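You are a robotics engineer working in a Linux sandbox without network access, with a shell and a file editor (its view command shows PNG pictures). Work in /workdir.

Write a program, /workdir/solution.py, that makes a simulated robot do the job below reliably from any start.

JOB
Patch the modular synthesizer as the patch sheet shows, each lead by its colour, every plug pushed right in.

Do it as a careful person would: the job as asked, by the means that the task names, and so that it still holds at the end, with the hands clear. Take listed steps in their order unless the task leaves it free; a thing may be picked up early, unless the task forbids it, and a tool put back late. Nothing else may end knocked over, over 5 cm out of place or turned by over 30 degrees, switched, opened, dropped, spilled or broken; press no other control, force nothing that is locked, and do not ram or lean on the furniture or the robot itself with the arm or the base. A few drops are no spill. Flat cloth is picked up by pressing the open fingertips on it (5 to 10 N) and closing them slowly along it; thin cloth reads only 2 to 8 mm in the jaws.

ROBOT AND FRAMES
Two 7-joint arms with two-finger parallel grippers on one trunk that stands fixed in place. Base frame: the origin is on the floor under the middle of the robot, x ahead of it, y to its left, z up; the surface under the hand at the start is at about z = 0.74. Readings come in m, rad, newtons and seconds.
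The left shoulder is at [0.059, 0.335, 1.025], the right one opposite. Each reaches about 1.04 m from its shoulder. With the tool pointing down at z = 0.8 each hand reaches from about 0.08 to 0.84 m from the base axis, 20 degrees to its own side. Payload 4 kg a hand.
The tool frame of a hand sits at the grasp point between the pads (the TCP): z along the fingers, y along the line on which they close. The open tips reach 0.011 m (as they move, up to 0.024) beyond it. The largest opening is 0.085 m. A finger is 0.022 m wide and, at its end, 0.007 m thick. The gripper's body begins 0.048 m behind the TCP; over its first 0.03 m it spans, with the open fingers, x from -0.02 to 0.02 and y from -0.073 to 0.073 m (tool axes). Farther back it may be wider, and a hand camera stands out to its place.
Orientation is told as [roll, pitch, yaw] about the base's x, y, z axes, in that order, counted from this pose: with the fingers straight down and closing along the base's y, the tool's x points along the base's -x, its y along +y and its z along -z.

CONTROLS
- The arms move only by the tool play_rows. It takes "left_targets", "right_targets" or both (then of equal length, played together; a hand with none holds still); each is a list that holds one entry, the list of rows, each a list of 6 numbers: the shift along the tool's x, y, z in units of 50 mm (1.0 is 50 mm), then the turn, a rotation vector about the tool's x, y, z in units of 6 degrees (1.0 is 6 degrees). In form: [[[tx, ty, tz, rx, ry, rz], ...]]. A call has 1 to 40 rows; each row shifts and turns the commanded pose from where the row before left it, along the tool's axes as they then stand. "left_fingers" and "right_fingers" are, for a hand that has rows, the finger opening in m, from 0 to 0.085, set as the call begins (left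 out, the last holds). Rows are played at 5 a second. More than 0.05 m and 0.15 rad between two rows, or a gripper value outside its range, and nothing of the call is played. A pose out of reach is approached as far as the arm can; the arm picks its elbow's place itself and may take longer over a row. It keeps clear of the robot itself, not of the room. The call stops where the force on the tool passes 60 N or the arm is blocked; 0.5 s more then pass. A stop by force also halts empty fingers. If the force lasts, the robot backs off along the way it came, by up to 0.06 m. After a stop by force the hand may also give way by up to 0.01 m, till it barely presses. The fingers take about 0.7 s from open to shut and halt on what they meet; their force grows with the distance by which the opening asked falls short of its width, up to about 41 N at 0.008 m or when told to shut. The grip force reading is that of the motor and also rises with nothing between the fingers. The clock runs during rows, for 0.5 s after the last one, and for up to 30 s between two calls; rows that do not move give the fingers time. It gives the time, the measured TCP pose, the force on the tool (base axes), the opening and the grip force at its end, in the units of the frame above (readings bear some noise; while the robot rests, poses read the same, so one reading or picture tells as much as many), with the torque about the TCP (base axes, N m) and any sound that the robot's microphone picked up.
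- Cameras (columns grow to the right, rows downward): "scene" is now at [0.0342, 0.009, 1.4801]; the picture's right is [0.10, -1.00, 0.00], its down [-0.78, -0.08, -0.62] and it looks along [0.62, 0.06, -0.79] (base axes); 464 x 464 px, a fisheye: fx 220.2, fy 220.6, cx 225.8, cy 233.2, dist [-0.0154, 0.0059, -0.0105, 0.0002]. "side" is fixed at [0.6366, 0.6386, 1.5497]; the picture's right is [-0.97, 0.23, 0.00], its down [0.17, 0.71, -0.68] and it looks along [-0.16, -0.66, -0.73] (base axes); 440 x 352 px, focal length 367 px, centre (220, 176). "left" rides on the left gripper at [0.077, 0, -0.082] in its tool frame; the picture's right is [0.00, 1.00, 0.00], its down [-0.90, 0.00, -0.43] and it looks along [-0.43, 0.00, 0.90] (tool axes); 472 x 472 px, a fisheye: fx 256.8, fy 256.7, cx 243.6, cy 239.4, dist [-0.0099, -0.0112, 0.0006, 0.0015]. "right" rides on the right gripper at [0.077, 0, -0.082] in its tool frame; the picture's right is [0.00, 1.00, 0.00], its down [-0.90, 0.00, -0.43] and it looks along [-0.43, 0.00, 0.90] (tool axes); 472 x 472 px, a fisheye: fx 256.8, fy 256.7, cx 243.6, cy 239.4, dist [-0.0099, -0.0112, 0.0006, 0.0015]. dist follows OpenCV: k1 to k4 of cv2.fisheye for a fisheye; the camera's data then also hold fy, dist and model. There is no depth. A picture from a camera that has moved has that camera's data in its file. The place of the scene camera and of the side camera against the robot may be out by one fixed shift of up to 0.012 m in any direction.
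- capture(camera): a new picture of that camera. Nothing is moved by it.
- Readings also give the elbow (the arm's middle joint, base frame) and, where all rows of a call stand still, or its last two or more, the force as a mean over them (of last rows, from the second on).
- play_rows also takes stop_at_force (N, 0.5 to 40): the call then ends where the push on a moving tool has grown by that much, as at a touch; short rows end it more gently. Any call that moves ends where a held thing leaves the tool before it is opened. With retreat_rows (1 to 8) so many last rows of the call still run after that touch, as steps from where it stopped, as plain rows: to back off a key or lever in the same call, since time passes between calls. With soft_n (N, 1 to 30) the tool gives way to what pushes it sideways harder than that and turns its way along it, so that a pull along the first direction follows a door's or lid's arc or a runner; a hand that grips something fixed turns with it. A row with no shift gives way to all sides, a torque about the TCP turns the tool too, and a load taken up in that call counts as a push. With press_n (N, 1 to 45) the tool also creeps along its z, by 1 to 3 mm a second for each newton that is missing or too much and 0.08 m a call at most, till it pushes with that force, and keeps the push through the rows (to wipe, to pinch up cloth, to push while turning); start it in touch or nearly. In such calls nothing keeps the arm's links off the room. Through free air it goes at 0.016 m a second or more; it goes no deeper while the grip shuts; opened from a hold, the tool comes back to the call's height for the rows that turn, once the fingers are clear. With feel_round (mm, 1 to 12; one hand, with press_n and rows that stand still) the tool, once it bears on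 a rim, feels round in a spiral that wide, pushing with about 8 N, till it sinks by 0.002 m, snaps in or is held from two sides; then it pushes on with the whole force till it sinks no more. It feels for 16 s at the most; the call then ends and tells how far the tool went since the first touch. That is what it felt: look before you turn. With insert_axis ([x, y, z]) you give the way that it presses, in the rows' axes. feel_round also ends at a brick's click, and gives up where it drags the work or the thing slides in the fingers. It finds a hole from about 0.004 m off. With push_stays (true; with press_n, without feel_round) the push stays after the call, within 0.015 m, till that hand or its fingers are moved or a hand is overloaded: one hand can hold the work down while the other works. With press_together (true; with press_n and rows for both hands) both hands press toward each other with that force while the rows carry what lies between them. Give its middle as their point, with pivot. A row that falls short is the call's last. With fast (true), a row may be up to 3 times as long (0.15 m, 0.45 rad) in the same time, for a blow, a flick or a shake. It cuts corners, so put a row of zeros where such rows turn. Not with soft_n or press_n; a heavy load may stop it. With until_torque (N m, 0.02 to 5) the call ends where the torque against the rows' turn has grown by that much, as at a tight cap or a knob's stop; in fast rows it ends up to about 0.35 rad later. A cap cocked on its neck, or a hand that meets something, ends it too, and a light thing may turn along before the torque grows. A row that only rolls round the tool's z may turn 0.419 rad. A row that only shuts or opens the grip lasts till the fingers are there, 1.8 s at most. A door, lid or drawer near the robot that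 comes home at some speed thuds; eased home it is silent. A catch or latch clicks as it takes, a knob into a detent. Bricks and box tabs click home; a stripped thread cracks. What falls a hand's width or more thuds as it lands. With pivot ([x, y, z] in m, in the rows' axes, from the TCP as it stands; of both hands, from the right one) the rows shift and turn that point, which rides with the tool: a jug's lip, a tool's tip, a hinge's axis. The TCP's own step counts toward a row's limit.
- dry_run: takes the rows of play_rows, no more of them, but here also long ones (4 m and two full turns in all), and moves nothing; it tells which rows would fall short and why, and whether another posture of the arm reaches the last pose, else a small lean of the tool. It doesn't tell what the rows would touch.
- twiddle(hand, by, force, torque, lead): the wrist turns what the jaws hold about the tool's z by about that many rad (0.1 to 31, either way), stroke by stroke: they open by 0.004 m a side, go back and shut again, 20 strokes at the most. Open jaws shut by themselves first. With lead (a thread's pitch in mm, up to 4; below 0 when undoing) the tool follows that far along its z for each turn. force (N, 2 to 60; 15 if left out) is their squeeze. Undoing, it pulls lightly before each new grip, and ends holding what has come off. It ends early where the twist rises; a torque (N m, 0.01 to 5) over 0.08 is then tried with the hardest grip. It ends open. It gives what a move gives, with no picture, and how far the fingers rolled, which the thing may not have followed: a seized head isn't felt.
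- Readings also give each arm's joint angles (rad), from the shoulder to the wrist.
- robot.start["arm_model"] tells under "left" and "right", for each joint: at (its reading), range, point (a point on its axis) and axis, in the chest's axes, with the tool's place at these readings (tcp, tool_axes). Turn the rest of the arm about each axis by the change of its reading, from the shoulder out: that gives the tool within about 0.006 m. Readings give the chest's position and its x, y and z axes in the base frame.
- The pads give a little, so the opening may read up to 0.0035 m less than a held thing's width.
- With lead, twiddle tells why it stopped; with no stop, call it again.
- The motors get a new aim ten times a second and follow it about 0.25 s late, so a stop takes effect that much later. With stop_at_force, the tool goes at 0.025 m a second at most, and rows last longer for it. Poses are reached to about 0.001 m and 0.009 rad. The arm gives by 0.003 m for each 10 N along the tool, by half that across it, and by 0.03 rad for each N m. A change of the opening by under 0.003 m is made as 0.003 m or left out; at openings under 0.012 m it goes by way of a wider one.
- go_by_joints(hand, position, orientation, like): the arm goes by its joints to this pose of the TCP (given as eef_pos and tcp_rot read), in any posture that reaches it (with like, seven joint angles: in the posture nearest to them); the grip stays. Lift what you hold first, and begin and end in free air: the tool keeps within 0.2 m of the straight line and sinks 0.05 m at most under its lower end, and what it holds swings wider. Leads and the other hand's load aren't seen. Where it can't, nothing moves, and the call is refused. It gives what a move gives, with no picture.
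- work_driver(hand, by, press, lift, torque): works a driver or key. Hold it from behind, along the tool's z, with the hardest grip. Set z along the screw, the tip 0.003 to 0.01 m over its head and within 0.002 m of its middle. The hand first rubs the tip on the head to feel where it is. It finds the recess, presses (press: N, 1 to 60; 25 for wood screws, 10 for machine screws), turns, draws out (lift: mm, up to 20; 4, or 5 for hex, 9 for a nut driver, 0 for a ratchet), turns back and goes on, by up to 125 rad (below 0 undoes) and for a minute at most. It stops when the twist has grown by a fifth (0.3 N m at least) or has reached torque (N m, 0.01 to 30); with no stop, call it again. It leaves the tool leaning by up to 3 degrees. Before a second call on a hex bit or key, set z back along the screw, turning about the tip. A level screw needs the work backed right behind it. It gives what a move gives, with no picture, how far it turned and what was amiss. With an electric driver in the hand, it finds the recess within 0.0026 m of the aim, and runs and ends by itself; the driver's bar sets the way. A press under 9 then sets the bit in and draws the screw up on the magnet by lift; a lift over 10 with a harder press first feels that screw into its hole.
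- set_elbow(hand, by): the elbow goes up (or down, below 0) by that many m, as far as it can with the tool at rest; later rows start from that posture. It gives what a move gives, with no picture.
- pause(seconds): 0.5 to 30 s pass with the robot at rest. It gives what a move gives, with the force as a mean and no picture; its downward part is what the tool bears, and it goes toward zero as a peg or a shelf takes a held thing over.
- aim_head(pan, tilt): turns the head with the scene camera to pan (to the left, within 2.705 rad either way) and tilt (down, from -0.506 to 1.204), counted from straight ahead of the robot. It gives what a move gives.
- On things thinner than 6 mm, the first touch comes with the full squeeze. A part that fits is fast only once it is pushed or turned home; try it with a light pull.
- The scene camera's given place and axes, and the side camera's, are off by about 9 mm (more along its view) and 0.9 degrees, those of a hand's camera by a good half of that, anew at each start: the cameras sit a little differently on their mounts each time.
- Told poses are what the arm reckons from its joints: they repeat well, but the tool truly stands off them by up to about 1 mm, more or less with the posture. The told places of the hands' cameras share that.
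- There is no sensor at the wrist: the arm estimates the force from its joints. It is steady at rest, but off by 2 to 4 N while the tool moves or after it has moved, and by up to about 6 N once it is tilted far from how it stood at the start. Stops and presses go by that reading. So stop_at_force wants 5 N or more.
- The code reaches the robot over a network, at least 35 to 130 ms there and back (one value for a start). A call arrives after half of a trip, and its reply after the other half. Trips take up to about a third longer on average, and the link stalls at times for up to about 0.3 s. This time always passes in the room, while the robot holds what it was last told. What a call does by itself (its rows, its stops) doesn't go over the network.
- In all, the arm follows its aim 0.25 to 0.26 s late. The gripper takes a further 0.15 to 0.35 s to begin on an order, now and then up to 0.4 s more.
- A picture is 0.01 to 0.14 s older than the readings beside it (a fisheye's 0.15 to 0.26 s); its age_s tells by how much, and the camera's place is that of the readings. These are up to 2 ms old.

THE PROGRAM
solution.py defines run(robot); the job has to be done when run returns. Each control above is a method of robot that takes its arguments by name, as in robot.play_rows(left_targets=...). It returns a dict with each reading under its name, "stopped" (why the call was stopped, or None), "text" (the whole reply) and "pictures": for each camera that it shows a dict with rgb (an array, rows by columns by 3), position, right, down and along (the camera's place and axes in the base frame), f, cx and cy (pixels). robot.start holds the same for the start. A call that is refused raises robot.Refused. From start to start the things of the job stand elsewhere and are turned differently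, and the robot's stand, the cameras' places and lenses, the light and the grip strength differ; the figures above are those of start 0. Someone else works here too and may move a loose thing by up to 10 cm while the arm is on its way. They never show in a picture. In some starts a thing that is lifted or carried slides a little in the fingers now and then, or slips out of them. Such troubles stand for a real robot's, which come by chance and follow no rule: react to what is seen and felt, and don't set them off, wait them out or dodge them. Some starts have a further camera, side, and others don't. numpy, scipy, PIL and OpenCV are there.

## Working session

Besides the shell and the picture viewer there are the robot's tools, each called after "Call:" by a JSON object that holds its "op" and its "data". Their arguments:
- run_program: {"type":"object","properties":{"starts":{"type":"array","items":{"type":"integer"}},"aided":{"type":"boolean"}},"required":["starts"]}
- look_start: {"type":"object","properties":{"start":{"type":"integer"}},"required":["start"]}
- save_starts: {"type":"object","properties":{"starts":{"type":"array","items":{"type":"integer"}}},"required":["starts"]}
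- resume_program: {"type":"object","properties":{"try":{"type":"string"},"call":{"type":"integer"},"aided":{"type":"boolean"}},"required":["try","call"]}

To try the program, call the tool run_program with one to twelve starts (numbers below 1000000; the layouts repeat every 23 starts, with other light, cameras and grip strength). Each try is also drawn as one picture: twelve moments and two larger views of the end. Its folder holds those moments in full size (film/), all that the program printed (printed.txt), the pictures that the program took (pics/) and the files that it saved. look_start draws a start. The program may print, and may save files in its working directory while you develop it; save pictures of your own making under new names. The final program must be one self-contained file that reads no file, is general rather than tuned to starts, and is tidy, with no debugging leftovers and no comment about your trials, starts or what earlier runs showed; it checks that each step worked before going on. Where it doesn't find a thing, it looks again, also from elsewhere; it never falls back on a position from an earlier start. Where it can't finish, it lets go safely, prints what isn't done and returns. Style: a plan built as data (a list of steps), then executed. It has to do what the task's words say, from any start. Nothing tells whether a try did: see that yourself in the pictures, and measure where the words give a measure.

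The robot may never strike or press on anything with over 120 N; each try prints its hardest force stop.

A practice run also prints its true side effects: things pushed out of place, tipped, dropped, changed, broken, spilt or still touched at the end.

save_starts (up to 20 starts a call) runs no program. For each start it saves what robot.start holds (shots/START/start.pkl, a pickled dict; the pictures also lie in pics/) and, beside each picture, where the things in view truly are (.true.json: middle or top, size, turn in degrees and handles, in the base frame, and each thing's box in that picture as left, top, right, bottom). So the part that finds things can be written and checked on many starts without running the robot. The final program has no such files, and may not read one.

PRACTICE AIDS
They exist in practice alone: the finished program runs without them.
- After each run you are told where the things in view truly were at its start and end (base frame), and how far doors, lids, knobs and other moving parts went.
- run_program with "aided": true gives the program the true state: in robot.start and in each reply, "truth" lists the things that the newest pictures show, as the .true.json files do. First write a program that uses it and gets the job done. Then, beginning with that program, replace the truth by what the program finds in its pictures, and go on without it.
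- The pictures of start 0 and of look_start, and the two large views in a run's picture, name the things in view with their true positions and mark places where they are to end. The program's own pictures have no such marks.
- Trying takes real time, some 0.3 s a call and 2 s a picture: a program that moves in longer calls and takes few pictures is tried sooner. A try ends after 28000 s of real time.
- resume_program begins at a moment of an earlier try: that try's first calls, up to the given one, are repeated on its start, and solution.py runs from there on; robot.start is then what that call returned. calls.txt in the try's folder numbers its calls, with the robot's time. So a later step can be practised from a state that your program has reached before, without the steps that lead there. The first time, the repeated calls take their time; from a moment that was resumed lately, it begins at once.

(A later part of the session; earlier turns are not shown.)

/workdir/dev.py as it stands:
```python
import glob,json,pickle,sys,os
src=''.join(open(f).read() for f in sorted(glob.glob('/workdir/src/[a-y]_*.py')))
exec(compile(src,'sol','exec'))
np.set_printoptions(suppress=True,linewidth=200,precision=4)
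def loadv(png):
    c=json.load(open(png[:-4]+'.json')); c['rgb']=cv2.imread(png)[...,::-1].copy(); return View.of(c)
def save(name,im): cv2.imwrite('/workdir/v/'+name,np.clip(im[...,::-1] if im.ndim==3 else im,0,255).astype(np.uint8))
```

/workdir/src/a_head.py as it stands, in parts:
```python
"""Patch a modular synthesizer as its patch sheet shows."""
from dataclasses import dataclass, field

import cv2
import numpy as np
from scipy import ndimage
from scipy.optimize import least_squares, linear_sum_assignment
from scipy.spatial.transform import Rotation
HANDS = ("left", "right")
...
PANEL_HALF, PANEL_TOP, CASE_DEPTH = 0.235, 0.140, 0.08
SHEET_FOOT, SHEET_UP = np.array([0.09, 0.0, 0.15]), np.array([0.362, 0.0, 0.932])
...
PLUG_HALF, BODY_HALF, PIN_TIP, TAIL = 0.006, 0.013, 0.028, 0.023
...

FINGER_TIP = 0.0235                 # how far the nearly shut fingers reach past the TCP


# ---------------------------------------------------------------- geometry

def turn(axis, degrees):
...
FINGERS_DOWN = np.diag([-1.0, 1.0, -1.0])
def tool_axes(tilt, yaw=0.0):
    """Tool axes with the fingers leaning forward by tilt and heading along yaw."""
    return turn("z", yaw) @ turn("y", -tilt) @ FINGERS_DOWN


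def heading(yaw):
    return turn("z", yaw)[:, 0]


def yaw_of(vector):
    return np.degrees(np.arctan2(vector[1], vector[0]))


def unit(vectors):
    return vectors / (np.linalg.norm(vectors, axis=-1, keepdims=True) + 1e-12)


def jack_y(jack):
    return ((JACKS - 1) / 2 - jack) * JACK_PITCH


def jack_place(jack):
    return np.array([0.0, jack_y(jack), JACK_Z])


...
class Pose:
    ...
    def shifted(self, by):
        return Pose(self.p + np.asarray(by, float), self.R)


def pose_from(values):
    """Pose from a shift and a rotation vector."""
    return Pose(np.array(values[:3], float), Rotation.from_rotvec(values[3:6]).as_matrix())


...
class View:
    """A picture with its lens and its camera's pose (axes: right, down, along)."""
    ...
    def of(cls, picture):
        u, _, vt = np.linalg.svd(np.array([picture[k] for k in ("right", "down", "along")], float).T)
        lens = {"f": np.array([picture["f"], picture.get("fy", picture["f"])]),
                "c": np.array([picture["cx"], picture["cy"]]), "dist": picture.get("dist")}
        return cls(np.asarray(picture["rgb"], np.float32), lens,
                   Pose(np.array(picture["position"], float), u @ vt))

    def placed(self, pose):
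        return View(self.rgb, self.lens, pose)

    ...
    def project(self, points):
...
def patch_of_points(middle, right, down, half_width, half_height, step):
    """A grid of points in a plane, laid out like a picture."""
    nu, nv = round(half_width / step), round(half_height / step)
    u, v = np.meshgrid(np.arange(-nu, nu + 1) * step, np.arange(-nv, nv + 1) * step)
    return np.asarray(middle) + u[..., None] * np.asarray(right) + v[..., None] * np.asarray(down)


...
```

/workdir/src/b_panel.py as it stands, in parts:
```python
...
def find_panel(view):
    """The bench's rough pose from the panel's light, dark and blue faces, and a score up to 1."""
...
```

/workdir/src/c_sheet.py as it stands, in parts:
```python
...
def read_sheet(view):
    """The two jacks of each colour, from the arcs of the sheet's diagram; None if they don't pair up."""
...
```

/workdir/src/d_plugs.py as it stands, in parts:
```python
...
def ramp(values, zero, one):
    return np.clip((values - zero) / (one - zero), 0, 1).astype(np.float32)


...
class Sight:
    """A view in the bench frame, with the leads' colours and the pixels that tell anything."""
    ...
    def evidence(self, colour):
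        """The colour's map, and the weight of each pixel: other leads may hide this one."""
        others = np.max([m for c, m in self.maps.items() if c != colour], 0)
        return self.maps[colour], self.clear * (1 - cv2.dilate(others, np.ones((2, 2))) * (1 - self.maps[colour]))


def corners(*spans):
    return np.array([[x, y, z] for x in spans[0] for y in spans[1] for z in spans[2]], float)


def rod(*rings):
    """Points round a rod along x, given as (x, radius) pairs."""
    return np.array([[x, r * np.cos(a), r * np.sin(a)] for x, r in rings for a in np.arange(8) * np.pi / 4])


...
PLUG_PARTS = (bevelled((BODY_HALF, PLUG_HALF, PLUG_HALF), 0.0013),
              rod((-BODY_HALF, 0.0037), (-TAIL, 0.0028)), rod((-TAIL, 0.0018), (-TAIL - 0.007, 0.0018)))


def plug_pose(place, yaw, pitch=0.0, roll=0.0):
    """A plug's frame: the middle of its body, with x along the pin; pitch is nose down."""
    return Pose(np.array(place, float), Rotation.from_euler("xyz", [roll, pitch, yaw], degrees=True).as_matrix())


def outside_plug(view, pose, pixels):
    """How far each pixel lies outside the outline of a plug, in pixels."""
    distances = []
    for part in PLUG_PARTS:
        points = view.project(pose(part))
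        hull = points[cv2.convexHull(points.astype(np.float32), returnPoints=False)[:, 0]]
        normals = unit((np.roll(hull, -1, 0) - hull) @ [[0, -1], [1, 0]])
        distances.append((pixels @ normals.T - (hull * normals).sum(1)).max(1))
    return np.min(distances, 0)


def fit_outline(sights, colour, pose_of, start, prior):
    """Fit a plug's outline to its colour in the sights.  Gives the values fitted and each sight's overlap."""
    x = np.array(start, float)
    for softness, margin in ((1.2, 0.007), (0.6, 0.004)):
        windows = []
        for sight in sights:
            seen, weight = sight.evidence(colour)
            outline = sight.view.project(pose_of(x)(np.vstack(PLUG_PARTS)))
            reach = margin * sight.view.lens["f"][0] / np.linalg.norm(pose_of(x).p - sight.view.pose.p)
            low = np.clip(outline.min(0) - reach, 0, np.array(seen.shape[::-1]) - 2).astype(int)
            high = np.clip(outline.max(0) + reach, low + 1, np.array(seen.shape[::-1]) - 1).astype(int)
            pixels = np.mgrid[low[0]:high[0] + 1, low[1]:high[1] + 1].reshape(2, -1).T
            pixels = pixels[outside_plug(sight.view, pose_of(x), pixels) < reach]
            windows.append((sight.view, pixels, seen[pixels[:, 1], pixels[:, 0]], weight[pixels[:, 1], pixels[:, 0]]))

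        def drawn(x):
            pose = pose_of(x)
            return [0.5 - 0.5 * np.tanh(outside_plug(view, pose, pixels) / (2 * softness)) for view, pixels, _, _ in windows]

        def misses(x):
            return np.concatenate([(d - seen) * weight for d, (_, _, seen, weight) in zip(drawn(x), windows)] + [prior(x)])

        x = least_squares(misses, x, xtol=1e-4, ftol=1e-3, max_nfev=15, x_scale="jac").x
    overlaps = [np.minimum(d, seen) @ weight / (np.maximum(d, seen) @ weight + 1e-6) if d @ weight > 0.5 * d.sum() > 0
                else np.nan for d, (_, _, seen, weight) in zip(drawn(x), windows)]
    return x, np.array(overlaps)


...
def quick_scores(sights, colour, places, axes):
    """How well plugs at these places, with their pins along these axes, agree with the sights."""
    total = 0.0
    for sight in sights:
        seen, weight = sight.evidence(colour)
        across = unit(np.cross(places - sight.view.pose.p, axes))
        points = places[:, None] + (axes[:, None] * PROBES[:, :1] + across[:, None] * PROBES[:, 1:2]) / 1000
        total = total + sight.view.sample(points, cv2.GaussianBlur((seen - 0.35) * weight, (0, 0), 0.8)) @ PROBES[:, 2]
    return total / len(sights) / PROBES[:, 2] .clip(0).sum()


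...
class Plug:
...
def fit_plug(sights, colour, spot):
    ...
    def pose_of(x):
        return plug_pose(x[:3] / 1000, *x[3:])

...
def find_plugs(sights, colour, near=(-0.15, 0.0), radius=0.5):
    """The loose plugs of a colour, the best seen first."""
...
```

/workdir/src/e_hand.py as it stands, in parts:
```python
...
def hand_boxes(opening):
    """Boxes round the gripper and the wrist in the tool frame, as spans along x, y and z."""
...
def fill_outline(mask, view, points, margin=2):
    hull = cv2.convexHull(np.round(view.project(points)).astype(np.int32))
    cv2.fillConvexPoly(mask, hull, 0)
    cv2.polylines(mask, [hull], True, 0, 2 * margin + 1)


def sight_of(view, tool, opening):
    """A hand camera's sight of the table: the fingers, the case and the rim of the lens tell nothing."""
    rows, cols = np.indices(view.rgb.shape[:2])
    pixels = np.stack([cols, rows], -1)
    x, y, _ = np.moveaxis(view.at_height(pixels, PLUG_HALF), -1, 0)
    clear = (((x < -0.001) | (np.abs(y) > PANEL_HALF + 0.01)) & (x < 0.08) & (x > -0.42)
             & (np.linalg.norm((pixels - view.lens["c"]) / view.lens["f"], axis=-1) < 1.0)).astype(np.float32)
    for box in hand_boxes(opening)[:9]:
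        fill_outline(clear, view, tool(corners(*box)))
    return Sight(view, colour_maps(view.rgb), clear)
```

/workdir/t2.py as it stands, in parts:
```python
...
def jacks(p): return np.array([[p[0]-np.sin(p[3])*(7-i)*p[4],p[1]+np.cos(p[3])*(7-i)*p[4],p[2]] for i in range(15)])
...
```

```bash
cd /workdir && python - <<'E'
s=open('src/d_plugs.py').read()
s=s.replace('''    x = np.array(start, float)
    for softness, margin in ((1.2, 0.007), (0.6, 0.004)):
        windows = []
        for sight in sights:
            seen, weight = sight.evidence(colour)
            outline = sight.view.project(pose_of(x)(np.vstack(PLUG_PARTS)))
''','''    x = np.array([*start, 0.0])         # the last value is how far the colour bleeds, in pixels
    for softness, margin in ((1.0, 0.007), (0.4, 0.004)):
        windows = []
        for sight in sights:
            seen, weight = sight.evidence(colour)
            outline = sight.view.project(pose_of(x)(np.vstack([*PLUG_PARTS, PIN])))
''')
s=s.replace("pixels = pixels[outside_plug(sight.view, pose_of(x), pixels) < reach]","pixels = pixels[outside_plug(sight.view, pose_of(x), pixels, (*PLUG_PARTS, PIN)) < reach]\n            if colour == \"white\":\n                pixels = pixels[outside_plug(sight.view, pose_of(x), pixels, (PIN,)) > 1]")
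s=s.replace("return [0.5 - 0.5 * np.tanh(outside_plug(view, pose, pixels) / (2 * softness)) for view, pixels, _, _ in windows]",
"return [0.5 - 0.5 * np.tanh((outside_plug(view, pose, pixels) - x[-1]) / (2 * softness))\n                    for view, pixels, _, _ in windows]")
s=s.replace("zip(drawn(x), windows)] + [prior(x)])","zip(drawn(x), windows)]\n                                  + [prior(x), 3 * x[-1:]])")
s=s.replace("def outside_plug(view, pose, pixels):","def outside_plug(view, pose, pixels, parts=PLUG_PARTS):").replace("for part in PLUG_PARTS:","for part in parts:")
s=s.replace("(-TAIL - 0.007, 0.0018)))\n","(-TAIL - 0.007, 0.0018)))\nPIN = rod((BODY_HALF + 0.002, 0.0018), (PIN_TIP, 0.0018))\n")
s=s.replace("plug_pose(x[:3] / 1000, *x[3:])","plug_pose(x[:3] / 1000, *x[3:6])").replace("PROBES[:, 2] .clip","PROBES[:, 2].clip")
s+='''
def fit_held(sight, colour, tool, held):
    """Where the plug sits in the tool frame, expected at held: it can slide and pitch between the pads."""
    def pose_of(x):
        return tool @ held @ plug_pose(x[:3] / 1000, 0.0, x[3])

    def prior(x):
        return x[:4] / [1.0, 1.0, 1.5, 3.0]

    x, overlaps = fit_outline([sight], colour, pose_of, np.zeros(4), prior)
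    return Plug(tool.inverse() @ pose_of(x), np.nan_to_num(overlaps[0]))

'''
open('src/d_plugs.py','w').write(s)
s=open('src/e_hand.py').read()
s=s.replace('''    clear = (((x < -0.001) | (np.abs(y) > PANEL_HALF + 0.01)) & (x < 0.08) & (x > -0.42)
             & (np.linalg.norm((pixels - view.lens["c"]) / view.lens["f"], axis=-1) < 1.0)).astype(np.float32)
''','''    clear = (((x < 0) | (np.abs(y) > PANEL_HALF + 0.03)) & (x < 0.08) & (x > -0.42)
             & (np.linalg.norm((pixels - view.lens["c"]) / view.lens["f"], axis=-1) < 1.0)).astype(np.float32)
    for side in (-PANEL_HALF, PANEL_HALF):
        fill_outline(clear, view, corners((0, CASE_DEPTH), (0.8 * side, side), (0, PANEL_TOP)))
''')
s+='''
def grid(*spans, step=0.01):
    return corners(*[np.linspace(low, high, 1 + int(np.ceil((high - low) / step))) for low, high in spans])


CASE_POINTS = np.vstack([
    grid((0, 0), (-PANEL_HALF, PANEL_HALF), (0, PANEL_TOP)),
    grid((-0.012, -0.012), (-0.22, 0.22), (0.018, 0.062)),                          # the knobs
    grid((0, CASE_DEPTH), (-PANEL_HALF, PANEL_HALF), (PANEL_TOP, PANEL_TOP)),
    *[grid((0, CASE_DEPTH), (side, side), (0, PANEL_TOP)) for side in (-PANEL_HALF, PANEL_HALF)],
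    patch_of_points(SHEET_FOOT + 0.145 * SHEET_UP - [0.01, 0, 0], (0, 1, 0), SHEET_UP, 0.25, 0.15, 0.02).reshape(-1, 3)])


def seated_points(jacks):
    """Points on the skin of the plugs that sit in these jacks."""
    skin = corners((-0.013, -0.026, -0.037), (-PLUG_HALF, PLUG_HALF), (-PLUG_HALF, PLUG_HALF))
    return np.vstack([np.zeros((0, 3))] + [jack_place(jack) + skin for jack in jacks])


def clearance(tool, opening, points):
    """The least distance between the hand and any of the points."""
    local = tool.inverse()(points)
    local = local[(np.abs(local[:, :2]).max(1) < 0.15) & (local[:, 2] < 0.07)][:, None]
    boxes = hand_boxes(opening)
    gaps = np.maximum(np.maximum(boxes[..., 0] - local, local - boxes[..., 1]), 0)
    return np.linalg.norm(gaps, axis=-1).min(initial=0.04)


def lowest(tool, opening):
    """The height of the hand's lowest corner."""
    return tool.p[2] + (hand_boxes(opening) * tool.R[2][:, None]).min(-1).sum(-1).min()


# ---------------------------------------------------------------- driving an arm

class Trouble(Exception):
    """A step did not work out."""


class Hand:
    """One arm with its camera.  Poses are in the bench frame as this arm reckons it."""

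    def __init__(self, rig, name, bench):
        self.rig, self.name, self.bench = rig, name, bench
        self.side = 1 if name == "left" else -1
        self.mount, self.ready, self.aim = pose_from(np.zeros(6)), False, None

    def reading(self, what):
        return self.rig.last[f"{self.name}_{what}"]

    @property
    def opening(self):
        return self.reading("gripper_width")

    @property
    def pose(self):
        axes = Rotation.from_euler("xyz", self.reading("tcp_rot")).as_matrix() @ FINGERS_DOWN
        return self.bench.inverse() @ Pose(np.array(self.reading("eef_pos"), float), axes)

    @property
    def rest(self):
        return self.bench.inverse() @ Pose(np.array([0.33, 0.42 * self.side, 1.13]), FINGERS_DOWN)

    def stretch(self, pose):
        """The distance from the shoulder to the wrist."""
        return np.linalg.norm((self.bench @ pose)([0, 0, -WRIST]) - SHOULDER * [1, self.side, 1])

    def reaches(self, *poses):
        return all(self.stretch(pose) < REACH for pose in poses)

    def go(self, *path, step=0.04, still=1, fingers=None, start=None, **options):
        """Move along straight lines through the poses, by step a row.  Gives the reply."""
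        rows, at = [], start or self.pose
        for goal in path:
            spin = Rotation.from_matrix(at.R.T @ goal.R).as_rotvec()
            count = int(np.ceil(max(np.linalg.norm(goal.p - at.p) / step, np.linalg.norm(spin) / 0.13, 1)))
            for k in range(count):
                axes = at.R @ Rotation.from_rotvec(spin * k / count).as_matrix()
                rows.append([*(goal.p - at.p) @ axes / count / 0.05, *np.degrees(spin) / count / 6])
            at = goal
        rows = np.array(rows + [[0] * 6] * still, float).tolist()
        if fingers is not None:
            options[f"{self.name}_fingers"] = fingers
        for first in range(0, len(rows), 40):
            reply = self.rig.call("play_rows", **{f"{self.name}_targets": [rows[first:first + 40]]}, **options)
            if reply["stopped"]:
                break
        self.aim = None if reply["stopped"] else at
        return reply

    def travel(self, *path, **options):
        """Move through free air and make sure of arriving."""
        stopped = self.go(*path, **options)["stopped"]
        if stopped or np.linalg.norm(self.pose.p - path[-1].p) > 0.012:
            raise Trouble(f"the {self.name} hand did not get where it was sent")

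    def settle(self, goal):
        """Take out what is left of the last move's error."""
        for _ in range(2):
            miss = goal.inverse() @ self.pose
            if np.linalg.norm(miss.p) < 0.0006 and Rotation.from_matrix(miss.R).magnitude() < 0.008:
                break
            self.go(goal)

    def ease(self):
        """Stop pushing."""
        if self.aim is not None:
            self.go(Pose(self.pose.p, self.aim.R), start=self.aim, still=0)

    def grip(self, opening):
        self.go(fingers=opening, still=4)

    def capture(self):
        return View.of(self.rig.call("capture", camera=self.name)["pictures"][self.name])

    def in_bench(self, view):
        return view.placed(self.bench.inverse() @ view.pose @ self.mount)

    def look(self):
        view = self.in_bench(self.capture())
        return sight_of(view, self.pose, self.opening)

    def flip_wrist(self):
        """Take the other posture of the wrist, in which the hand can head far to either side."""
        joints = np.array(self.reading("joint angles"), float)
        if joints[5] > 0:
            joints[4:] = joints[4:] * [1, -1, 1] - np.pi * np.sign(joints[4:]) * [1, 0, 1]
            self.rig.call("go_by_joints", hand=self.name, position=self.reading("eef_pos"),
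                          orientation=self.reading("tcp_rot"), like=joints.tolist())


class Rig:
    """The robot with its latest readings."""

    def __init__(self, robot):
        self.robot, self.last = robot, dict(robot.start)

    def call(self, control, **arguments):
        try:
            reply = getattr(self.robot, control)(**arguments)
        except self.robot.Refused as refusal:
            raise Trouble(f"{control} was refused: {refusal}") from refusal
        self.last.update(reply)
        return reply

'''
open('src/e_hand.py','w').write(s)
s=open('src/a_head.py').read()
s=s.replace("reach past the TCP\n","reach past the TCP\nSHOULDER, WRIST, REACH = np.array([0.059, 0.335, 1.025]), 0.309, 0.705\nGRASP_OPENING, RELEASE_OPENING = 0.024, 0.018\nHOVER_Z, CARRY_Z = 0.168, 0.14      # the TCP and a carried plug clear the patched leads at these heights\n")
s=s.replace("from dataclasses import dataclass, field\n","from dataclasses import dataclass\nfrom itertools import permutations, product\n").replace("from scipy import ndimage\n","").replace("least_squares, linear_sum_assignment","least_squares")
open('src/a_head.py','w').write(s)
E
cat > src/f_job.py <<'E'

# ---------------------------------------------------------------- choosing grasps and the order

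def tool_at(x, y, z, tilt, yaw=0.0):
    return Pose(np.array([x, y, z], float), tool_axes(tilt, yaw))


def grip_on_plug(lean):
    """The tool's pose in a plug's frame: leaning forward over it, the fingers just short of its front."""
    sin, cos = np.sin(np.radians(lean)), np.cos(np.radians(lean))
    return tool_at(BODY_HALF - 0.003 - FINGER_TIP * sin - 0.011 * cos, 0, FINGER_TIP * cos + 0.011 * sin - 0.005, lean)


def seat(jack):
    return plug_pose(jack_place(jack) - [BODY_HALF, 0, 0], 0.0)


def backed(tool, by):
    return tool.shifted(-by * tool.R[:, 2])


def pitch_of(pose):
    return -np.degrees(np.arcsin(np.clip(pose.R[2, 0], -1, 1)))


@dataclass
class Grasp:
    hand: Hand
    tool: Pose
    held: Pose      # the plug in the tool frame
    cost: float

    @property
    def approach(self):
        return backed(self.tool, (HOVER_Z - self.tool.p[2]) / -self.tool.R[2, 2])


def best_grasp(hands, plug, jack, obstacles):
    """The best grasp of a plug that is free of the obstacles and can bring it to the jack, or None."""
    yaw, pitch, grasps = yaw_of(plug.R[:, 0]), pitch_of(plug), []
    if abs(yaw) > 105:
        return None
    for lean, roll in product((22, 28, 34, 16, 42, 50, 10), (0, 12, -12, 24, -24)):
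        frame = plug_pose(plug.p, yaw, pitch, roll)
        tool = frame @ grip_on_plug(lean)
        short = max(0.0, 0.001 - lowest(tool, 0.015))
        tool = tool.shifted([0, 0, short])
        if short > 0.004 or tool.R[2, 2] > -0.6:
            continue
        held = tool.inverse() @ frame
        held = held.shifted([0, -held.p[1], 0])
        grasp = Grasp(None, tool, held, abs(lean - 22) / 10 + abs(roll) / 6 + abs(yaw) / 60 + abs(pitch) / 20)
        room = min(clearance(Pose(p, tool.R), GRASP_OPENING, obstacles) for p in np.linspace(tool.p, grasp.approach.p, 5))
        for hand in hands:
            if room > 0.004 and hand.reaches(tool, grasp.approach, (seat(jack) @ held.inverse()).shifted([0, 0, 0.03])):
                grasps.append(Grasp(hand, tool, held, grasp.cost + 100 * max(0.0, 0.012 - room)))
    return min(grasps, key=lambda grasp: grasp.cost, default=None)


@dataclass
class Step:
    action: str
    colour: str = None
    jack: int = None


def make_plan(patch, places):
    """The steps of the job.  Leads go in an order in which few loose plugs come to lie under patched leads."""
    def cover(first, later):
        right, left = sorted(jack_y(jack) for jack in patch[first])
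        return sum(ramp(max(right - y, y - left), 0.07, 0.01) for _, y, _ in places[later])

    covers = {pair: cover(*pair) for pair in permutations(patch, 2)}
    order = min(permutations(patch), key=lambda order: sum(covers[a, b] for k, a in enumerate(order) for b in order[k + 1:]))
    plan = []
    for colour in order:
        middle = np.mean([y for _, y, _ in places[colour]] or [0.0])
        plan += [Step("plug in", colour, jack) for jack in sorted(patch[colour], key=lambda j: abs(jack_y(j) - middle))]
    return plan + [Step("inspect")]


# ---------------------------------------------------------------- the job

class Job:
    def __init__(self, robot):
        self.rig = Rig(robot)
        self.hands, self.active = [], None
        self.patch, self.places = None, {}
        self.seated = {}                # jack: colour

    def find_bench(self):
        bench, score = find_panel(View.of(self.rig.last["pictures"]["scene"]))
        for pan in (0.0, 0.6, -0.6, 1.2, -1.2):
            if score > 0.7:
                return bench
            self.rig.call("aim_head", pan=pan, tilt=0.85)
            self.rig.call("pause", seconds=0.5)
            bench, score = find_panel(View.of(self.rig.call("capture", camera="scene")["pictures"]["scene"]))
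        raise Trouble("the synthesizer is not in sight")

    def survey(self):
        """Find the synthesizer, read the sheet and see where the leads lie."""
        bench = self.find_bench()
        self.hands = [Hand(self.rig, name, bench) for name in HANDS]
        for hand in self.hands:
            hand.travel(hand.rest, still=0)
        self.hands = [hand for hand in self.hands if hand.reaches(tool_at(-0.1, 0.1 * hand.side, HOVER_Z, 25))]
        if not self.hands:
            raise Trouble("the synthesizer is out of reach")
        hand = min(self.hands, key=lambda hand: hand.stretch(tool_at(0, 0, HOVER_Z, 25)))
        self.use(hand)
        for y, x in ((0.0, -0.09), (0.04, -0.11), (-0.04, -0.07), (0.0, -0.13)):
            hand.travel(tool_at(x, y, 0.31, 55), still=2, fingers=0.085)
            self.patch = read_sheet(hand.look().view)
            if self.patch:
                break
        else:
            raise Trouble("the patch sheet could not be read")
        print("the sheet shows", self.patch)
        sight = self.look_down(hand, -0.12, 0.0, 0.28)
        self.places = {colour: [plug.pose.p for plug in find_plugs([sight], colour)[:2]] for colour in self.patch}

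    def use(self, hand):
        """Make this the working hand, with the other out of its way."""
        if self.active not in (None, hand):
            self.active.travel(self.active.rest, still=0)
        self.active = hand
        if not hand.ready:
            hand.flip_wrist()
            self.calibrate(hand)

    def within_reach(self, hand, pose):
        """The pose, drawn toward the hand's shoulder as far as need be."""
        way = hand.bench.inverse()(SHOULDER * [1, hand.side, 1]) - pose([0, 0, -WRIST])
        while not hand.reaches(pose):
            pose = pose.shifted(0.005 * unit(way * [1, 1, 0]))
        return pose

    def calibrate(self, hand):
        """Look at the jacks from several sides to learn where they are and how the camera sits."""
        middle, views = 0.06 * hand.side, []
        for x, y, z, tilt, yaw in ((-0.14, 0, 0.26, 20, 0), (-0.09, 0.07, 0.19, 25, -42), (-0.03, 0, 0.19, 8, 0),
                                   (-0.09, -0.07, 0.19, 25, 42), (-0.13, 0, 0.19, 48, 0)):
            hand.travel(self.within_reach(hand, tool_at(x, middle + y, z, tilt, yaw)), still=2, fingers=0.085)
            views.append(hand.capture())
            if len(views) == 1:
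                bench, score = find_panel(views[0])
                hand.bench = calibrate(views, bench, hand.mount)[0] if score > 0.6 else hand.bench
        hand.bench, hand.mount, counts, miss = calibrate(views, hand.bench, hand.mount)
        if sum(count >= 4 for count in counts) < 4 or miss > 0.5:
            raise Trouble(f"the {hand.name} camera does not make out the jacks")
        hand.ready = True

    def look_down(self, hand, x, y, z=HOVER_Z):
        """A sight of the table round (x, y)."""
        hand.travel(self.within_reach(hand, tool_at(min(x, -0.045), y, z, 14)), still=2, fingers=0.0)
        return hand.look()

    @property
    def obstacles(self):
        return np.vstack([CASE_POINTS, seated_points(self.seated)])

    def loose(self, plugs):
        """The plugs that are not in a jack."""
        return [plug for plug in plugs if all(np.linalg.norm(plug.pose.p - seat(jack).p) > 0.02 for jack in self.seated)]

    def spot(self, colour):
        """Roughly where the loose plugs of a lead lie, and the sight that shows them."""
        known = np.mean(self.places[colour] or [[-0.12, 0, 0]], 0)
        for x, y, z in ((known[0], known[1], 0.22), (-0.12, 0.2, 0.26), (-0.12, -0.2, 0.26), (-0.2, 0.0, 0.26)):
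            pose = tool_at(x, y, z, 14)
            hand = self.active if self.active.stretch(pose) < REACH + 0.05 else min(self.hands, key=lambda h: h.stretch(pose))
            self.use(hand)
            plugs = self.loose(find_plugs([self.look_down(hand, x, y, z)], colour))
            if plugs:
                return plugs
        raise Trouble(f"no loose {colour} plug is in sight")

    def locate(self, hand, colour, rough):
        """The exact pose of a plug, from a look down each of its sides."""
        across = heading(yaw_of(rough.R[:, 0]) + 90) * 0.05
        spots = sorted((rough.p + across, rough.p - across), key=lambda p: np.linalg.norm((p - hand.pose.p)[:2]))
        sights = [self.look_down(hand, *p[:2]) for p in spots]
        plugs = self.loose(find_plugs(sights[::-1], colour, rough.p, 0.05))
        if not plugs:
            raise Trouble(f"the {colour} plug is not where it was")
        return min(plugs, key=lambda plug: np.linalg.norm(plug.pose.p - rough.p) - 0.1 * plug.overlap).pose

    def choose(self, colour, jack, plugs):
        """Which plug goes into the jack, and with which hand: the two plugs keep their sides."""
        other = next(j for j in self.patch[colour] if j != jack)
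        plugs = sorted(plugs[:1 if other in self.seated else 2], key=lambda plug: plug.pose.p[1] * (jack - other))
        choices = []
        for rank, plug in enumerate(plugs):
            for hand in self.hands:
                grasp = best_grasp([hand], plug.pose, jack, self.obstacles)
                cost = grasp.cost if grasp else 20 + hand.stretch(plug.pose @ grip_on_plug(22))
                choices.append((cost + 2 * rank + (hand is not self.active), plug.pose, hand))
        return min(choices, key=lambda choice: choice[0])[1:]

    def pick(self, colour, grasp):
        hand = grasp.hand
        hand.travel(grasp.approach, fingers=0.0, still=0)
        hand.travel(backed(grasp.tool, 0.017), step=0.025)
        hand.grip(GRASP_OPENING)
        if hand.go(grasp.tool, step=0.005, stop_at_force=10)["stopped"]:
            raise Trouble(f"the fingers met something beside the {colour} plug")
        hand.grip(0.0)
        if abs(hand.opening - 2 * PLUG_HALF) > 0.0015:
            raise Trouble(f"the fingers closed to {1000 * hand.opening:.1f} mm, not on the {colour} plug alone")

    def check_held(self, hand, colour, held):
        if abs(hand.opening - 2 * PLUG_HALF) > 0.0015:
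            raise Trouble(f"the {colour} plug slipped out of the fingers")
        sight = hand.look()
        fit_held(Sight(sight.view, sight.maps, np.ones_like(sight.clear)), colour, hand.pose, held)
        return held

    def carry(self, colour, grasp, jack):
        """Bring the plug to hover before its jack.  Gives the plug's pose in the tool frame."""
        hand, inverse = grasp.hand, grasp.held.inverse()
        hand.travel(backed(grasp.tool, 0.03), step=0.02, still=2)
        held = self.check_held(hand, colour, grasp.held)
        x, y, _ = (hand.pose @ held).p
        hand.travel(plug_pose([min(x, -0.07), y, CARRY_Z], 0.0) @ inverse,
                    plug_pose([-0.05, jack_y(jack), CARRY_Z], 0.0) @ inverse, step=0.025, still=2)
        return self.check_held(hand, colour, held)

    def push(self, hand, home):
        """Push the held plug toward home, the tool's pose once it is right in.  Gives the gap left and whether it snapped."""
        reply = hand.go(home.shifted([0.008, 0, 0]), step=0.004, still=2, stop_at_force=22)
        gap = home.p[0] - hand.pose.p[0]
        hand.ease()
        return gap, "snap" in str(reply.get("heard"))

    def insert(self, hand, colour, held, jack):
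        home = seat(jack) @ held.inverse()
        before = home.shifted([BODY_HALF - PIN_TIP - 0.006, 0, 0])
        hand.travel(before, step=0.02)
        hand.settle(before)
        gap, snapped = self.push(hand, home)
        if not snapped and gap > 0.011:
            reply = hand.go(still=3, press_n=18, feel_round=5, insert_axis=list(hand.pose.R[0]))
            home = Pose(np.r_[home.p[0], hand.pose.p[1:]], home.R)
            gap, snapped = self.push(hand, home)
            snapped |= "snap" in str(reply.get("heard"))
        if not snapped:
            hand.go(Pose(np.r_[before.p[0], hand.pose.p[1:]], home.R), step=0.005)
            raise Trouble(f"the {colour} plug stopped {1000 * gap:.0f} mm short")
        hand.grip(RELEASE_OPENING)
        hand.travel(backed(hand.pose, 0.06), step=0.025, still=2)
        hand.look()

    def let_go(self, hand):
        """Put down what the hand holds, and rise."""
        if 0.002 < hand.opening < 0.016 and hand.reading("finger_force") > 15:
            tool = hand.pose
            over = Pose(np.array([min(tool.p[0], -0.11), tool.p[1], max(tool.p[2], 0.05)]), tool_axes(22))
            hand.go(over, Pose(over.p * [1, 1, 0] + [0, 0, 0.034], over.R), step=0.02)
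            hand.grip(GRASP_OPENING)
        tool = hand.pose
        if tool.p[2] < HOVER_Z - 0.005:
            hand.go(backed(tool, (HOVER_Z - tool.p[2]) / -tool.R[2, 2]), step=0.025)

    def plug_in(self, colour, jack):
        rough, hand = self.choose(colour, jack, self.spot(colour))
        self.use(hand)
        grasp = best_grasp([hand], self.locate(hand, colour, rough), jack, self.obstacles)
        if grasp is None:
            raise Trouble(f"the {colour} plug lies where it cannot be gripped")
        self.pick(colour, grasp)
        self.insert(hand, colour, self.carry(colour, grasp, jack), jack)
        self.seated[jack] = colour

    def execute(self, step):
        for _ in range(3):
            try:
                if step.action == "plug in":
                    self.plug_in(step.colour, step.jack)
                return True
            except Trouble as trouble:
                print(trouble)
                self.let_go(self.active)
        return False


def run(robot):
    job = Job(robot)
    job.survey()
    plan = make_plan(job.patch, job.places)
    for step in plan:
        print(step, job.execute(step))
    job.active.travel(job.active.rest)
E
cat > src/z_debug.py <<'E'

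# ================= debugging layer (not part of the final program)
import pickle as _pk, time as _tm
np.set_printoptions(suppress=True,linewidth=220,precision=4)
class _D: job=None; ncap=0; log=[]; truth=None; t0=_tm.time(); ncall=0
def _fmt(P): return f"({1000*P.p[0]:.1f},{1000*P.p[1]:.1f},{1000*P.p[2]:.1f}) yaw {yaw_of(P.R[:,0]):.1f} pitch {pitch_of(P):.1f}"
def _say(*a): print(f"[{_D.job.rig.last['time_s']:.0f}s c{_D.ncall}]",*a)
def _wrap(owner,name,after):
    f=owner[name] if isinstance(owner,dict) else getattr(owner,name)
    def g(*a,**k):
        r=f(*a,**k); after(r,*a,**k); return r
    owner.__setitem__(name,g) if isinstance(owner,dict) else setattr(owner,name,g)
def _true(colour):
    t=_D.truth
    if not t: return ''
    if isinstance(t,dict): t=t.get('things') or sum([v for v in t.values() if isinstance(v,list)],[])
    h=_D.job.active; out=[]
    for x in t:
        if x['name']==colour+' patch plug':
            a=(x['yaw']+270)%360-180-yaw_of(h.bench.R[:,0]); p=h.bench.inverse()(x['centre'])-0.0025*heading(a)
            out.append(f"({1000*p[0]:.1f},{1000*p[1]:.1f},{1000*p[2]:.1f}) yaw {a:.0f} tilt {90-x.get('tilt',0)}")
    return '   TRUE '+' | '.join(out)
def _called(r,rig,control,**k):
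    _D.ncall+=1
    if r.get('truth') is not None: _D.truth=r['truth']
    if control=='capture': _D.ncap+=1
    odd={k:v for k,v in r.items() if k=='heard' or 'reach' in k}
    if r.get('stopped') or odd: _say('   ',control,(r.get('stopped') or '')[:130],str(odd)[:200])
_wrap(Rig,'call',_called)
def _dump(): _pk.dump(_D.log,open('log.pkl','wb'))
def _raw(P): return (P.p,P.R)
def _looked(s,h):
    s.n=_D.ncall; _D.log.append(dict(kind='sight',n=s.n,hand=h.name,cam=_raw(s.view.pose),tool=_raw(h.pose),opening=h.opening,bench=_raw(h.bench),truth=_D.truth,seated=dict(_D.job.seated))); _dump()
_wrap(Hand,'look',_looked)
_G=globals()
def _found(r,sights,colour,*a):
    _D.log.append(dict(kind='find',ns=[s.n for s in sights],colour=colour,args=a))
    _say('find',colour,[s.n for s in sights],' | '.join(f'{_fmt(p.pose)} ov {p.overlap:.2f}' for p in r),_true(colour))
_wrap(_G,'find_plugs',_found)
def _held(r,sight,colour,tool,held):
    _D.log.append(dict(kind='held',n=_D.ncall,colour=colour,held=_raw(held)))
    _say('held',colour,'delta',_fmt(held.inverse()@r.pose),f'ov {r.overlap:.2f}','expected',_fmt(tool@held),_true(colour))
_wrap(_G,'fit_held',_held)
_wrap(_G,'calibrate',lambda r,*a:_say('calib',r[0].p,round(yaw_of(r[0].R[:,0]),2),1000*r[1].p,Rotation.from_matrix(r[1].R).as_rotvec(True),r[2],round(r[3],3),'real',round(_tm.time()-_D.t0)))
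_wrap(_G,'make_plan',lambda r,*a:_say('plan',[(s.colour,s.jack) for s in r]))
_wrap(Job,'push',lambda r,j,h,home:_say('push gap',round(1000*r[0],1),r[1],'off',(1000*(h.pose.p-home.p)).round(1),h.reading('wrist_force')))
_pick=Job.pick
def _p(j,colour,g):
    _say('pick',g.hand.name,colour,'lean',round(np.degrees(np.arccos(-g.held.R[2,2])),1),'cost',round(g.cost,1),'q',np.round(g.hand.reading('joint angles'),1)); _pick(j,colour,g)
    _say('  gripped',g.hand.opening,'tool err',(1000*(g.hand.pose.p-g.tool.p)).round(1))
Job.pick=_p
_init=Job.__init__
def _i(j,robot): _init(j,robot); _D.job=j
Job.__init__=_i
_run=run
def run(robot):
    print('real clock',_tm.strftime('%H:%M:%S')); _run(robot); _dump(); _say('end; real',round(_tm.time()-_D.t0),_tm.strftime('%H:%M:%S'))
E
cat > mk.sh <<'E'
#!/bin/sh
# mk.sh [final]
cd /workdir; if [ "$1" = final ]; then cat src/[a-y]_*.py > solution.py; else cat src/[a-z]_*.py > solution.py; fi; python -c "import solution" && wc -l solution.py
E
chmod +x mk.sh; ./mk.sh; python t7.py | head -22
```

```text
991 solution.py
[0.7021 0.0226 0.7403] 0.1733355058648769 [ 0.0039  0.0004 -0.0016] [-0.3189  0.7095 -0.3467] [11, 15, 15, 15, 9, 9, 9, 10, 10, 10, 0] 0.10566154209939782 0.9792203903198242
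{'red': [0, 2], 'yellow': [1, 8], 'blue': [4, 6], 'green': [7, 10], 'orange': [9, 11], 'white': [12, 13]} 0.7881953716278076
006 red [0.579  0.0981 0.7463] yaw -11.1 pitch -0.3 ov 0.87 | [0.569  0.0454 0.7463] yaw -13.2 pitch -0.2 ov 0.83 0.6
006 yellow  0.1
006 blue [ 0.6709 -0.0866  0.7463] yaw -13.0 pitch -0.0 ov 0.81 0.3
006 green [0.6386 0.1554 0.7463] yaw 6.4 pitch -0.2 ov 0.84 | [0.6326 0.2098 0.7463] yaw 6.9 pitch -0.2 ov 0.81 0.3
006 orange [ 0.6882 -0.3015  0.7463] yaw -92.6 pitch -0.0 ov 0.75 0.3
006 white [0.6579 0.0821 0.7463] yaw -162.5 pitch -0.0 ov 0.81 0.6
061+056 red [0.5791 0.0807 0.7659] yaw 95.7 pitch -44.9 ov 0.77 1.7
061+056 yellow [0.5391 0.2829 0.7491] yaw -140.4 pitch -28.9 ov 0.60 0.5
061+056 blue [ 0.6616 -0.0293  0.7471] yaw -6.1 pitch -1.6 ov 0.83 | [ 0.6684 -0.0826  0.7472] yaw 17.6 pitch -22.3 ov 0.79 | [0.5661 0.0169 0.7779] yaw 77.5 pitch 51.6 ov 0.59 1.1
061+056 green [0.6384 0.1549 0.7458] yaw 6.4 pitch -9.0 ov 0.87 | [0.6315 0.2092 0.7469] yaw 6.2 pitch -3.0 ov 0.85 1.6
061+056 orange  0.1
061+056 white [0.6601 0.0831 0.7464] yaw 15.7 pitch -0.6 ov 0.86 | [0.6608 0.0287 0.7477] yaw 13.7 pitch -0.3 ov 0.81 1.5
042+036 red  1.9
042+036 yellow  0.1
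042+036 blue [ 0.6704 -0.0792  0.7518] yaw -21.8 pitch 7.2 ov 0.65 | [ 0.6528 -0.0233  0.753 ] yaw -149.0 pitch 27.6 ov 0.64 1.0
042+036 green [0.6321 0.2079 0.7412] yaw 7.4 pitch -0.2 ov 0.82 | [0.6379 0.1515 0.7387] yaw 6.4 pitch 1.5 ov 0.75 1.1
042+036 orange [ 0.6895 -0.2819  0.7469] yaw 59.5 pitch -17.0 ov 0.60 0.2
042+036 white [0.6592 0.0726 0.7366] yaw 23.2 pitch -17.0 ov 0.65 | [ 0.6856 -0.1411  0.8149] yaw 23.7 pitch -20.0 ov 0.60 | [ 0.6553 -0.4361  0.7464] yaw 152.3 pitch 0.5 ov 0.60 1.3
yellow patch plug [0.546, 0.339, 0.746] -4.0
yellow patch plug [0.541, 0.285, 0.746] -4.0
```

Call:
{"op": "run_program", "data": {"starts": [0], "aided": true}}

```text
start 0: the program crashed; ended at 8 s after 3 calls; force stops 0; side effects: none; picture: runs/010_start0/film.png
truly, at the start (base frame, m): yellow patch lead middle [0.436, 0.32, 0.742]; yellow patch plug middle [0.546, 0.339, 0.746], turned -94.0 degrees; yellow patch plug middle [0.541, 0.285, 0.746], turned -94.0 degrees; green patch lead middle [0.528, 0.168, 0.743]; green patch plug middle [0.632, 0.206, 0.746], turned -84.0 degrees; green patch plug middle [0.638, 0.153, 0.746], turned -84.0 degrees; red patch lead middle [0.468, 0.091, 0.743]; red patch plug middle [0.579, 0.095, 0.746], turned -101.0 degrees; red patch plug middle [0.568, 0.043, 0.746], turned -103.0 degrees; white patch lead middle [0.557, 0.026, 0.744]; white patch plug middle [0.659, 0.082, 0.746], turned -74.0 degrees; white patch plug middle [0.661, 0.028, 0.746], turned -73.0 degrees; blue patch lead middle [0.558, -0.048, 0.744]; blue patch plug middle [0.661, -0.032, 0.746], turned -96.0 degrees; blue patch plug middle [0.668, -0.085, 0.746], turned -97.0 degrees; orange patch lead middle [0.591, -0.342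, 0.743]
truly, at the end (base frame, m): yellow patch lead middle [0.436, 0.32, 0.742]; yellow patch plug middle [0.546, 0.339, 0.746], turned -94.0 degrees; yellow patch plug middle [0.541, 0.285, 0.746], turned -94.0 degrees; green patch lead middle [0.528, 0.168, 0.743]; green patch plug middle [0.632, 0.206, 0.746], turned -84.0 degrees; green patch plug middle [0.638, 0.153, 0.746], turned -84.0 degrees; red patch lead middle [0.468, 0.091, 0.743]; red patch plug middle [0.579, 0.095, 0.746], turned -101.0 degrees; red patch plug middle [0.568, 0.043, 0.746], turned -103.0 degrees; white patch lead middle [0.557, 0.026, 0.744]; white patch plug middle [0.659, 0.082, 0.746], turned -74.0 degrees; white patch plug middle [0.661, 0.028, 0.746], turned -73.0 degrees; blue patch lead middle [0.558, -0.048, 0.744]; blue patch plug middle [0.661, -0.032, 0.746], turned -96.0 degrees; blue patch plug middle [0.668, -0.085, 0.746], turned -97.0 degrees; orange patch lead middle [0.591, -0.342, 0.743]
real clock 02:59:59
Traceback (most recent call last):
  File "solution.py", line 636, in call
    reply = getattr(self.robot, control)(**arguments)
Refused: it found no way there; nothing moved

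The above exception was the direct cause of the following exception:

Traceback (most recent call last):
  File "solution.py", line 991, in run
    print('real clock',_tm.strftime('%H:%M:%S')); _run(robot); _dump(); _say('end; real',round(_tm.time()-_D.t0),_tm.strftime('%H:%M:%S'))
                                                  ~~~~^^^^^^^
  File "solution.py", line 930, in run
    job.survey()
    ~~~~~~~~~~^^
  File "solution.py", line 752, in survey
    self.use(hand)
    ~~~~~~~~^^^^^^
  File "solution.py", line 770, in use
    hand.flip_wrist()
    ~~~~~~~~~~~~~~~^^
  File "solution.py", line 624, in flip_wrist
    self.rig.call("go_by_joints", hand=self.name, position=self.reading("eef_pos"),
    ~~~~~~~~~~~~~^^^^^^^^^^^^^^^^^^^^^^^^^^^^^^^^^^^^^^^^^^^^^^^^^^^^^^^^^^^^^^^^^^
  File "solution.py", line 945, in g
    r=f(*a,**k); after(r,*a,**k); return r
  File "solution.py", line 638, in call
    raise Trouble(f"{control} was refused: {refusal}") from refusal
<run_path>.Trouble: go_by_joints was refused: it found no way there; nothing moved
```

```bash
cd /workdir && cat > body.py <<'E'

def run(robot):
    rig=Rig(robot); I=pose_from(np.zeros(6))
    for name in HANDS:
        h=Hand(rig,name,I); s=h.side
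        for pose in [tool_at(0.33,0.42*s,1.13,0),tool_at(0.42,0.33*s,1.13,0),tool_at(0.45,0.33*s,1.13,30),tool_at(0.5,0.3*s,1.13,55),tool_at(0.45,0.25*s,1.10,20)]:
            h.go(pose); q=np.array(h.reading('joint angles')); t=rig.last['time_s']
            j=q.copy(); j[4:]=j[4:]*[1,-1,1]-np.pi*np.sign(j[4:])*[1,0,1]
            try:
                rig.call("go_by_joints", hand=name, position=h.reading("eef_pos"), orientation=h.reading("tcp_rot"), like=j.tolist()); r='ok'
            except Trouble as e: r=str(e)
            print(name,pose.p,q,j[4:],r,h.reading('joint angles'),round(rig.last['time_s']-t,1))
        h.go(h.rest)
E
cat src/[a-y]_*.py body.py > solution.py
```

```text
(no output)
```

Call:
{"op": "run_program", "data": {"starts": [0], "aided": true}}

```text
start 0: the program ran to its end; ended at 137 s after 22 calls; force stops 0; side effects: none; picture: runs/011_start0/film.png
truly, at the start (base frame, m): yellow patch lead middle [0.436, 0.32, 0.742]; yellow patch plug middle [0.546, 0.339, 0.746], turned -94.0 degrees; yellow patch plug middle [0.541, 0.285, 0.746], turned -94.0 degrees; green patch lead middle [0.528, 0.168, 0.743]; green patch plug middle [0.632, 0.206, 0.746], turned -84.0 degrees; green patch plug middle [0.638, 0.153, 0.746], turned -84.0 degrees; red patch lead middle [0.468, 0.091, 0.743]; red patch plug middle [0.579, 0.095, 0.746], turned -101.0 degrees; red patch plug middle [0.568, 0.043, 0.746], turned -103.0 degrees; white patch lead middle [0.557, 0.026, 0.744]; white patch plug middle [0.659, 0.082, 0.746], turned -74.0 degrees; white patch plug middle [0.661, 0.028, 0.746], turned -73.0 degrees; blue patch lead middle [0.558, -0.048, 0.744]; blue patch plug middle [0.661, -0.032, 0.746], turned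 -96.0 degrees; blue patch plug middle [0.668, -0.085, 0.746], turned -97.0 degrees; orange patch lead middle [0.591, -0.342, 0.743]
truly, at the end (base frame, m): yellow patch lead middle [0.436, 0.32, 0.742]; yellow patch plug middle [0.546, 0.339, 0.746], turned -94.0 degrees; yellow patch plug middle [0.541, 0.285, 0.746], turned -94.0 degrees; green patch lead middle [0.528, 0.168, 0.743]; green patch plug middle [0.632, 0.206, 0.746], turned -84.0 degrees; green patch plug middle [0.638, 0.153, 0.746], turned -84.0 degrees; red patch lead middle [0.468, 0.091, 0.743]; red patch plug middle [0.579, 0.095, 0.746], turned -101.0 degrees; red patch plug middle [0.568, 0.043, 0.746], turned -103.0 degrees; white patch lead middle [0.557, 0.026, 0.744]; white patch plug middle [0.659, 0.082, 0.746], turned -74.0 degrees; white patch plug middle [0.661, 0.028, 0.746], turned -73.0 degrees; blue patch lead middle [0.558, -0.048, 0.744]; blue patch plug middle [0.661, -0.032, 0.746], turned -96.0 degrees; blue patch plug middle [0.668, -0.085, 0.746], turned -97.0 degrees; orange patch lead middle [0.591, -0.342, 0.743]
left [0.33 0.42 1.13] [-1.689  0.429 -1.92   1.634  0.403  1.655  2.915] [-2.73859265 -1.655      -0.22659265] go_by_joints was refused: it found no way there; nothing moved [-1.689, 0.429, -1.92, 1.634, 0.403, 1.655, 2.915] 0.0
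left [0.42 0.33 1.13] [-0.981  0.45  -1.531  1.445  0.452  1.669  2.641] [-2.68959265 -1.669      -0.50059265] go_by_joints was refused: it found no way there; nothing moved [-0.981, 0.45, -1.531, 1.445, 0.452, 1.669, 2.641] 0.0
left [0.45 0.33 1.13] [-1.653  0.431 -2.136  1.855  0.651  1.094  2.522] [-2.49059265 -1.094      -0.61959265] ok [-1.614, 0.454, -2.14, 1.861, -2.45, -1.114, -0.661] 15.0
left [0.5  0.3  1.13] [-1.984  0.326 -2.353  2.196 -1.943 -0.487 -1.192] [1.19859265 0.487      1.94959265] ok [-1.864, 0.363, -2.288, 2.19, 1.248, 0.553, 1.906] 9.9
left [0.45 0.25 1.1 ] [-1.161  0.262 -1.717  1.756  0.482  1.145  2.48 ] [-2.65959265 -1.145      -0.66159265] ok [-1.141, 0.278, -1.721, 1.756, -2.637, -1.159, -0.682] 12.1
right [ 0.33 -0.42  1.13] [-1.497  0.627 -2.044  1.635  0.564  1.785  2.641] [-2.57759265 -1.785      -0.50059265] ok [-1.515, 0.611, -2.037, 1.635, -2.59, -1.773, -0.483] 18.4
right [ 0.42 -0.33  1.13] [-0.974  0.534 -1.648  1.447 -2.606 -1.719 -0.599] [0.53559265 1.719      2.54259265] ok [-0.969, 0.545, -1.656, 1.445, 0.546, 1.726, 2.527] 21.3
right [ 0.45 -0.33  1.13] [-1.503  0.527 -2.142  1.859  0.789  1.19   2.386] [-2.35259265 -1.19       -0.75559265] ok [-1.48, 0.543, -2.145, 1.857, -2.335, -1.211, -0.771] 13.7
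right [ 0.5  -0.3   1.13] [-1.772  0.394 -2.255  2.204 -1.805 -0.616 -1.321] [1.33659265 0.616      1.82059265] ok [-1.695, 0.428, -2.225, 2.203, 1.37, 0.675, 1.794] 9.8
right [ 0.45 -0.25  1.1 ] [-1.086  0.37  -1.775  1.754  0.614  1.218  2.339] [-2.52759265 -1.218      -0.80259265] ok [-1.098, 0.363, -1.778, 1.759, -2.534, -1.208, -0.799] 11.2
```

```bash
cd /workdir && python - <<'E'
s=open('src/e_hand.py').read()
s=s.replace('''        joints = np.array(self.reading("joint angles"), float)
        if joints[5] > 0:
''','''        self.travel(self.bench.inverse() @ Pose(np.array([0.44, 0.32 * self.side, 1.13]), tool_axes(42)))
        joints = np.array(self.reading("joint angles"), float)
        if joints[5] > 0:
''')
open('src/e_hand.py','w').write(s)
E
./mk.sh
```

```text
992 solution.py
```

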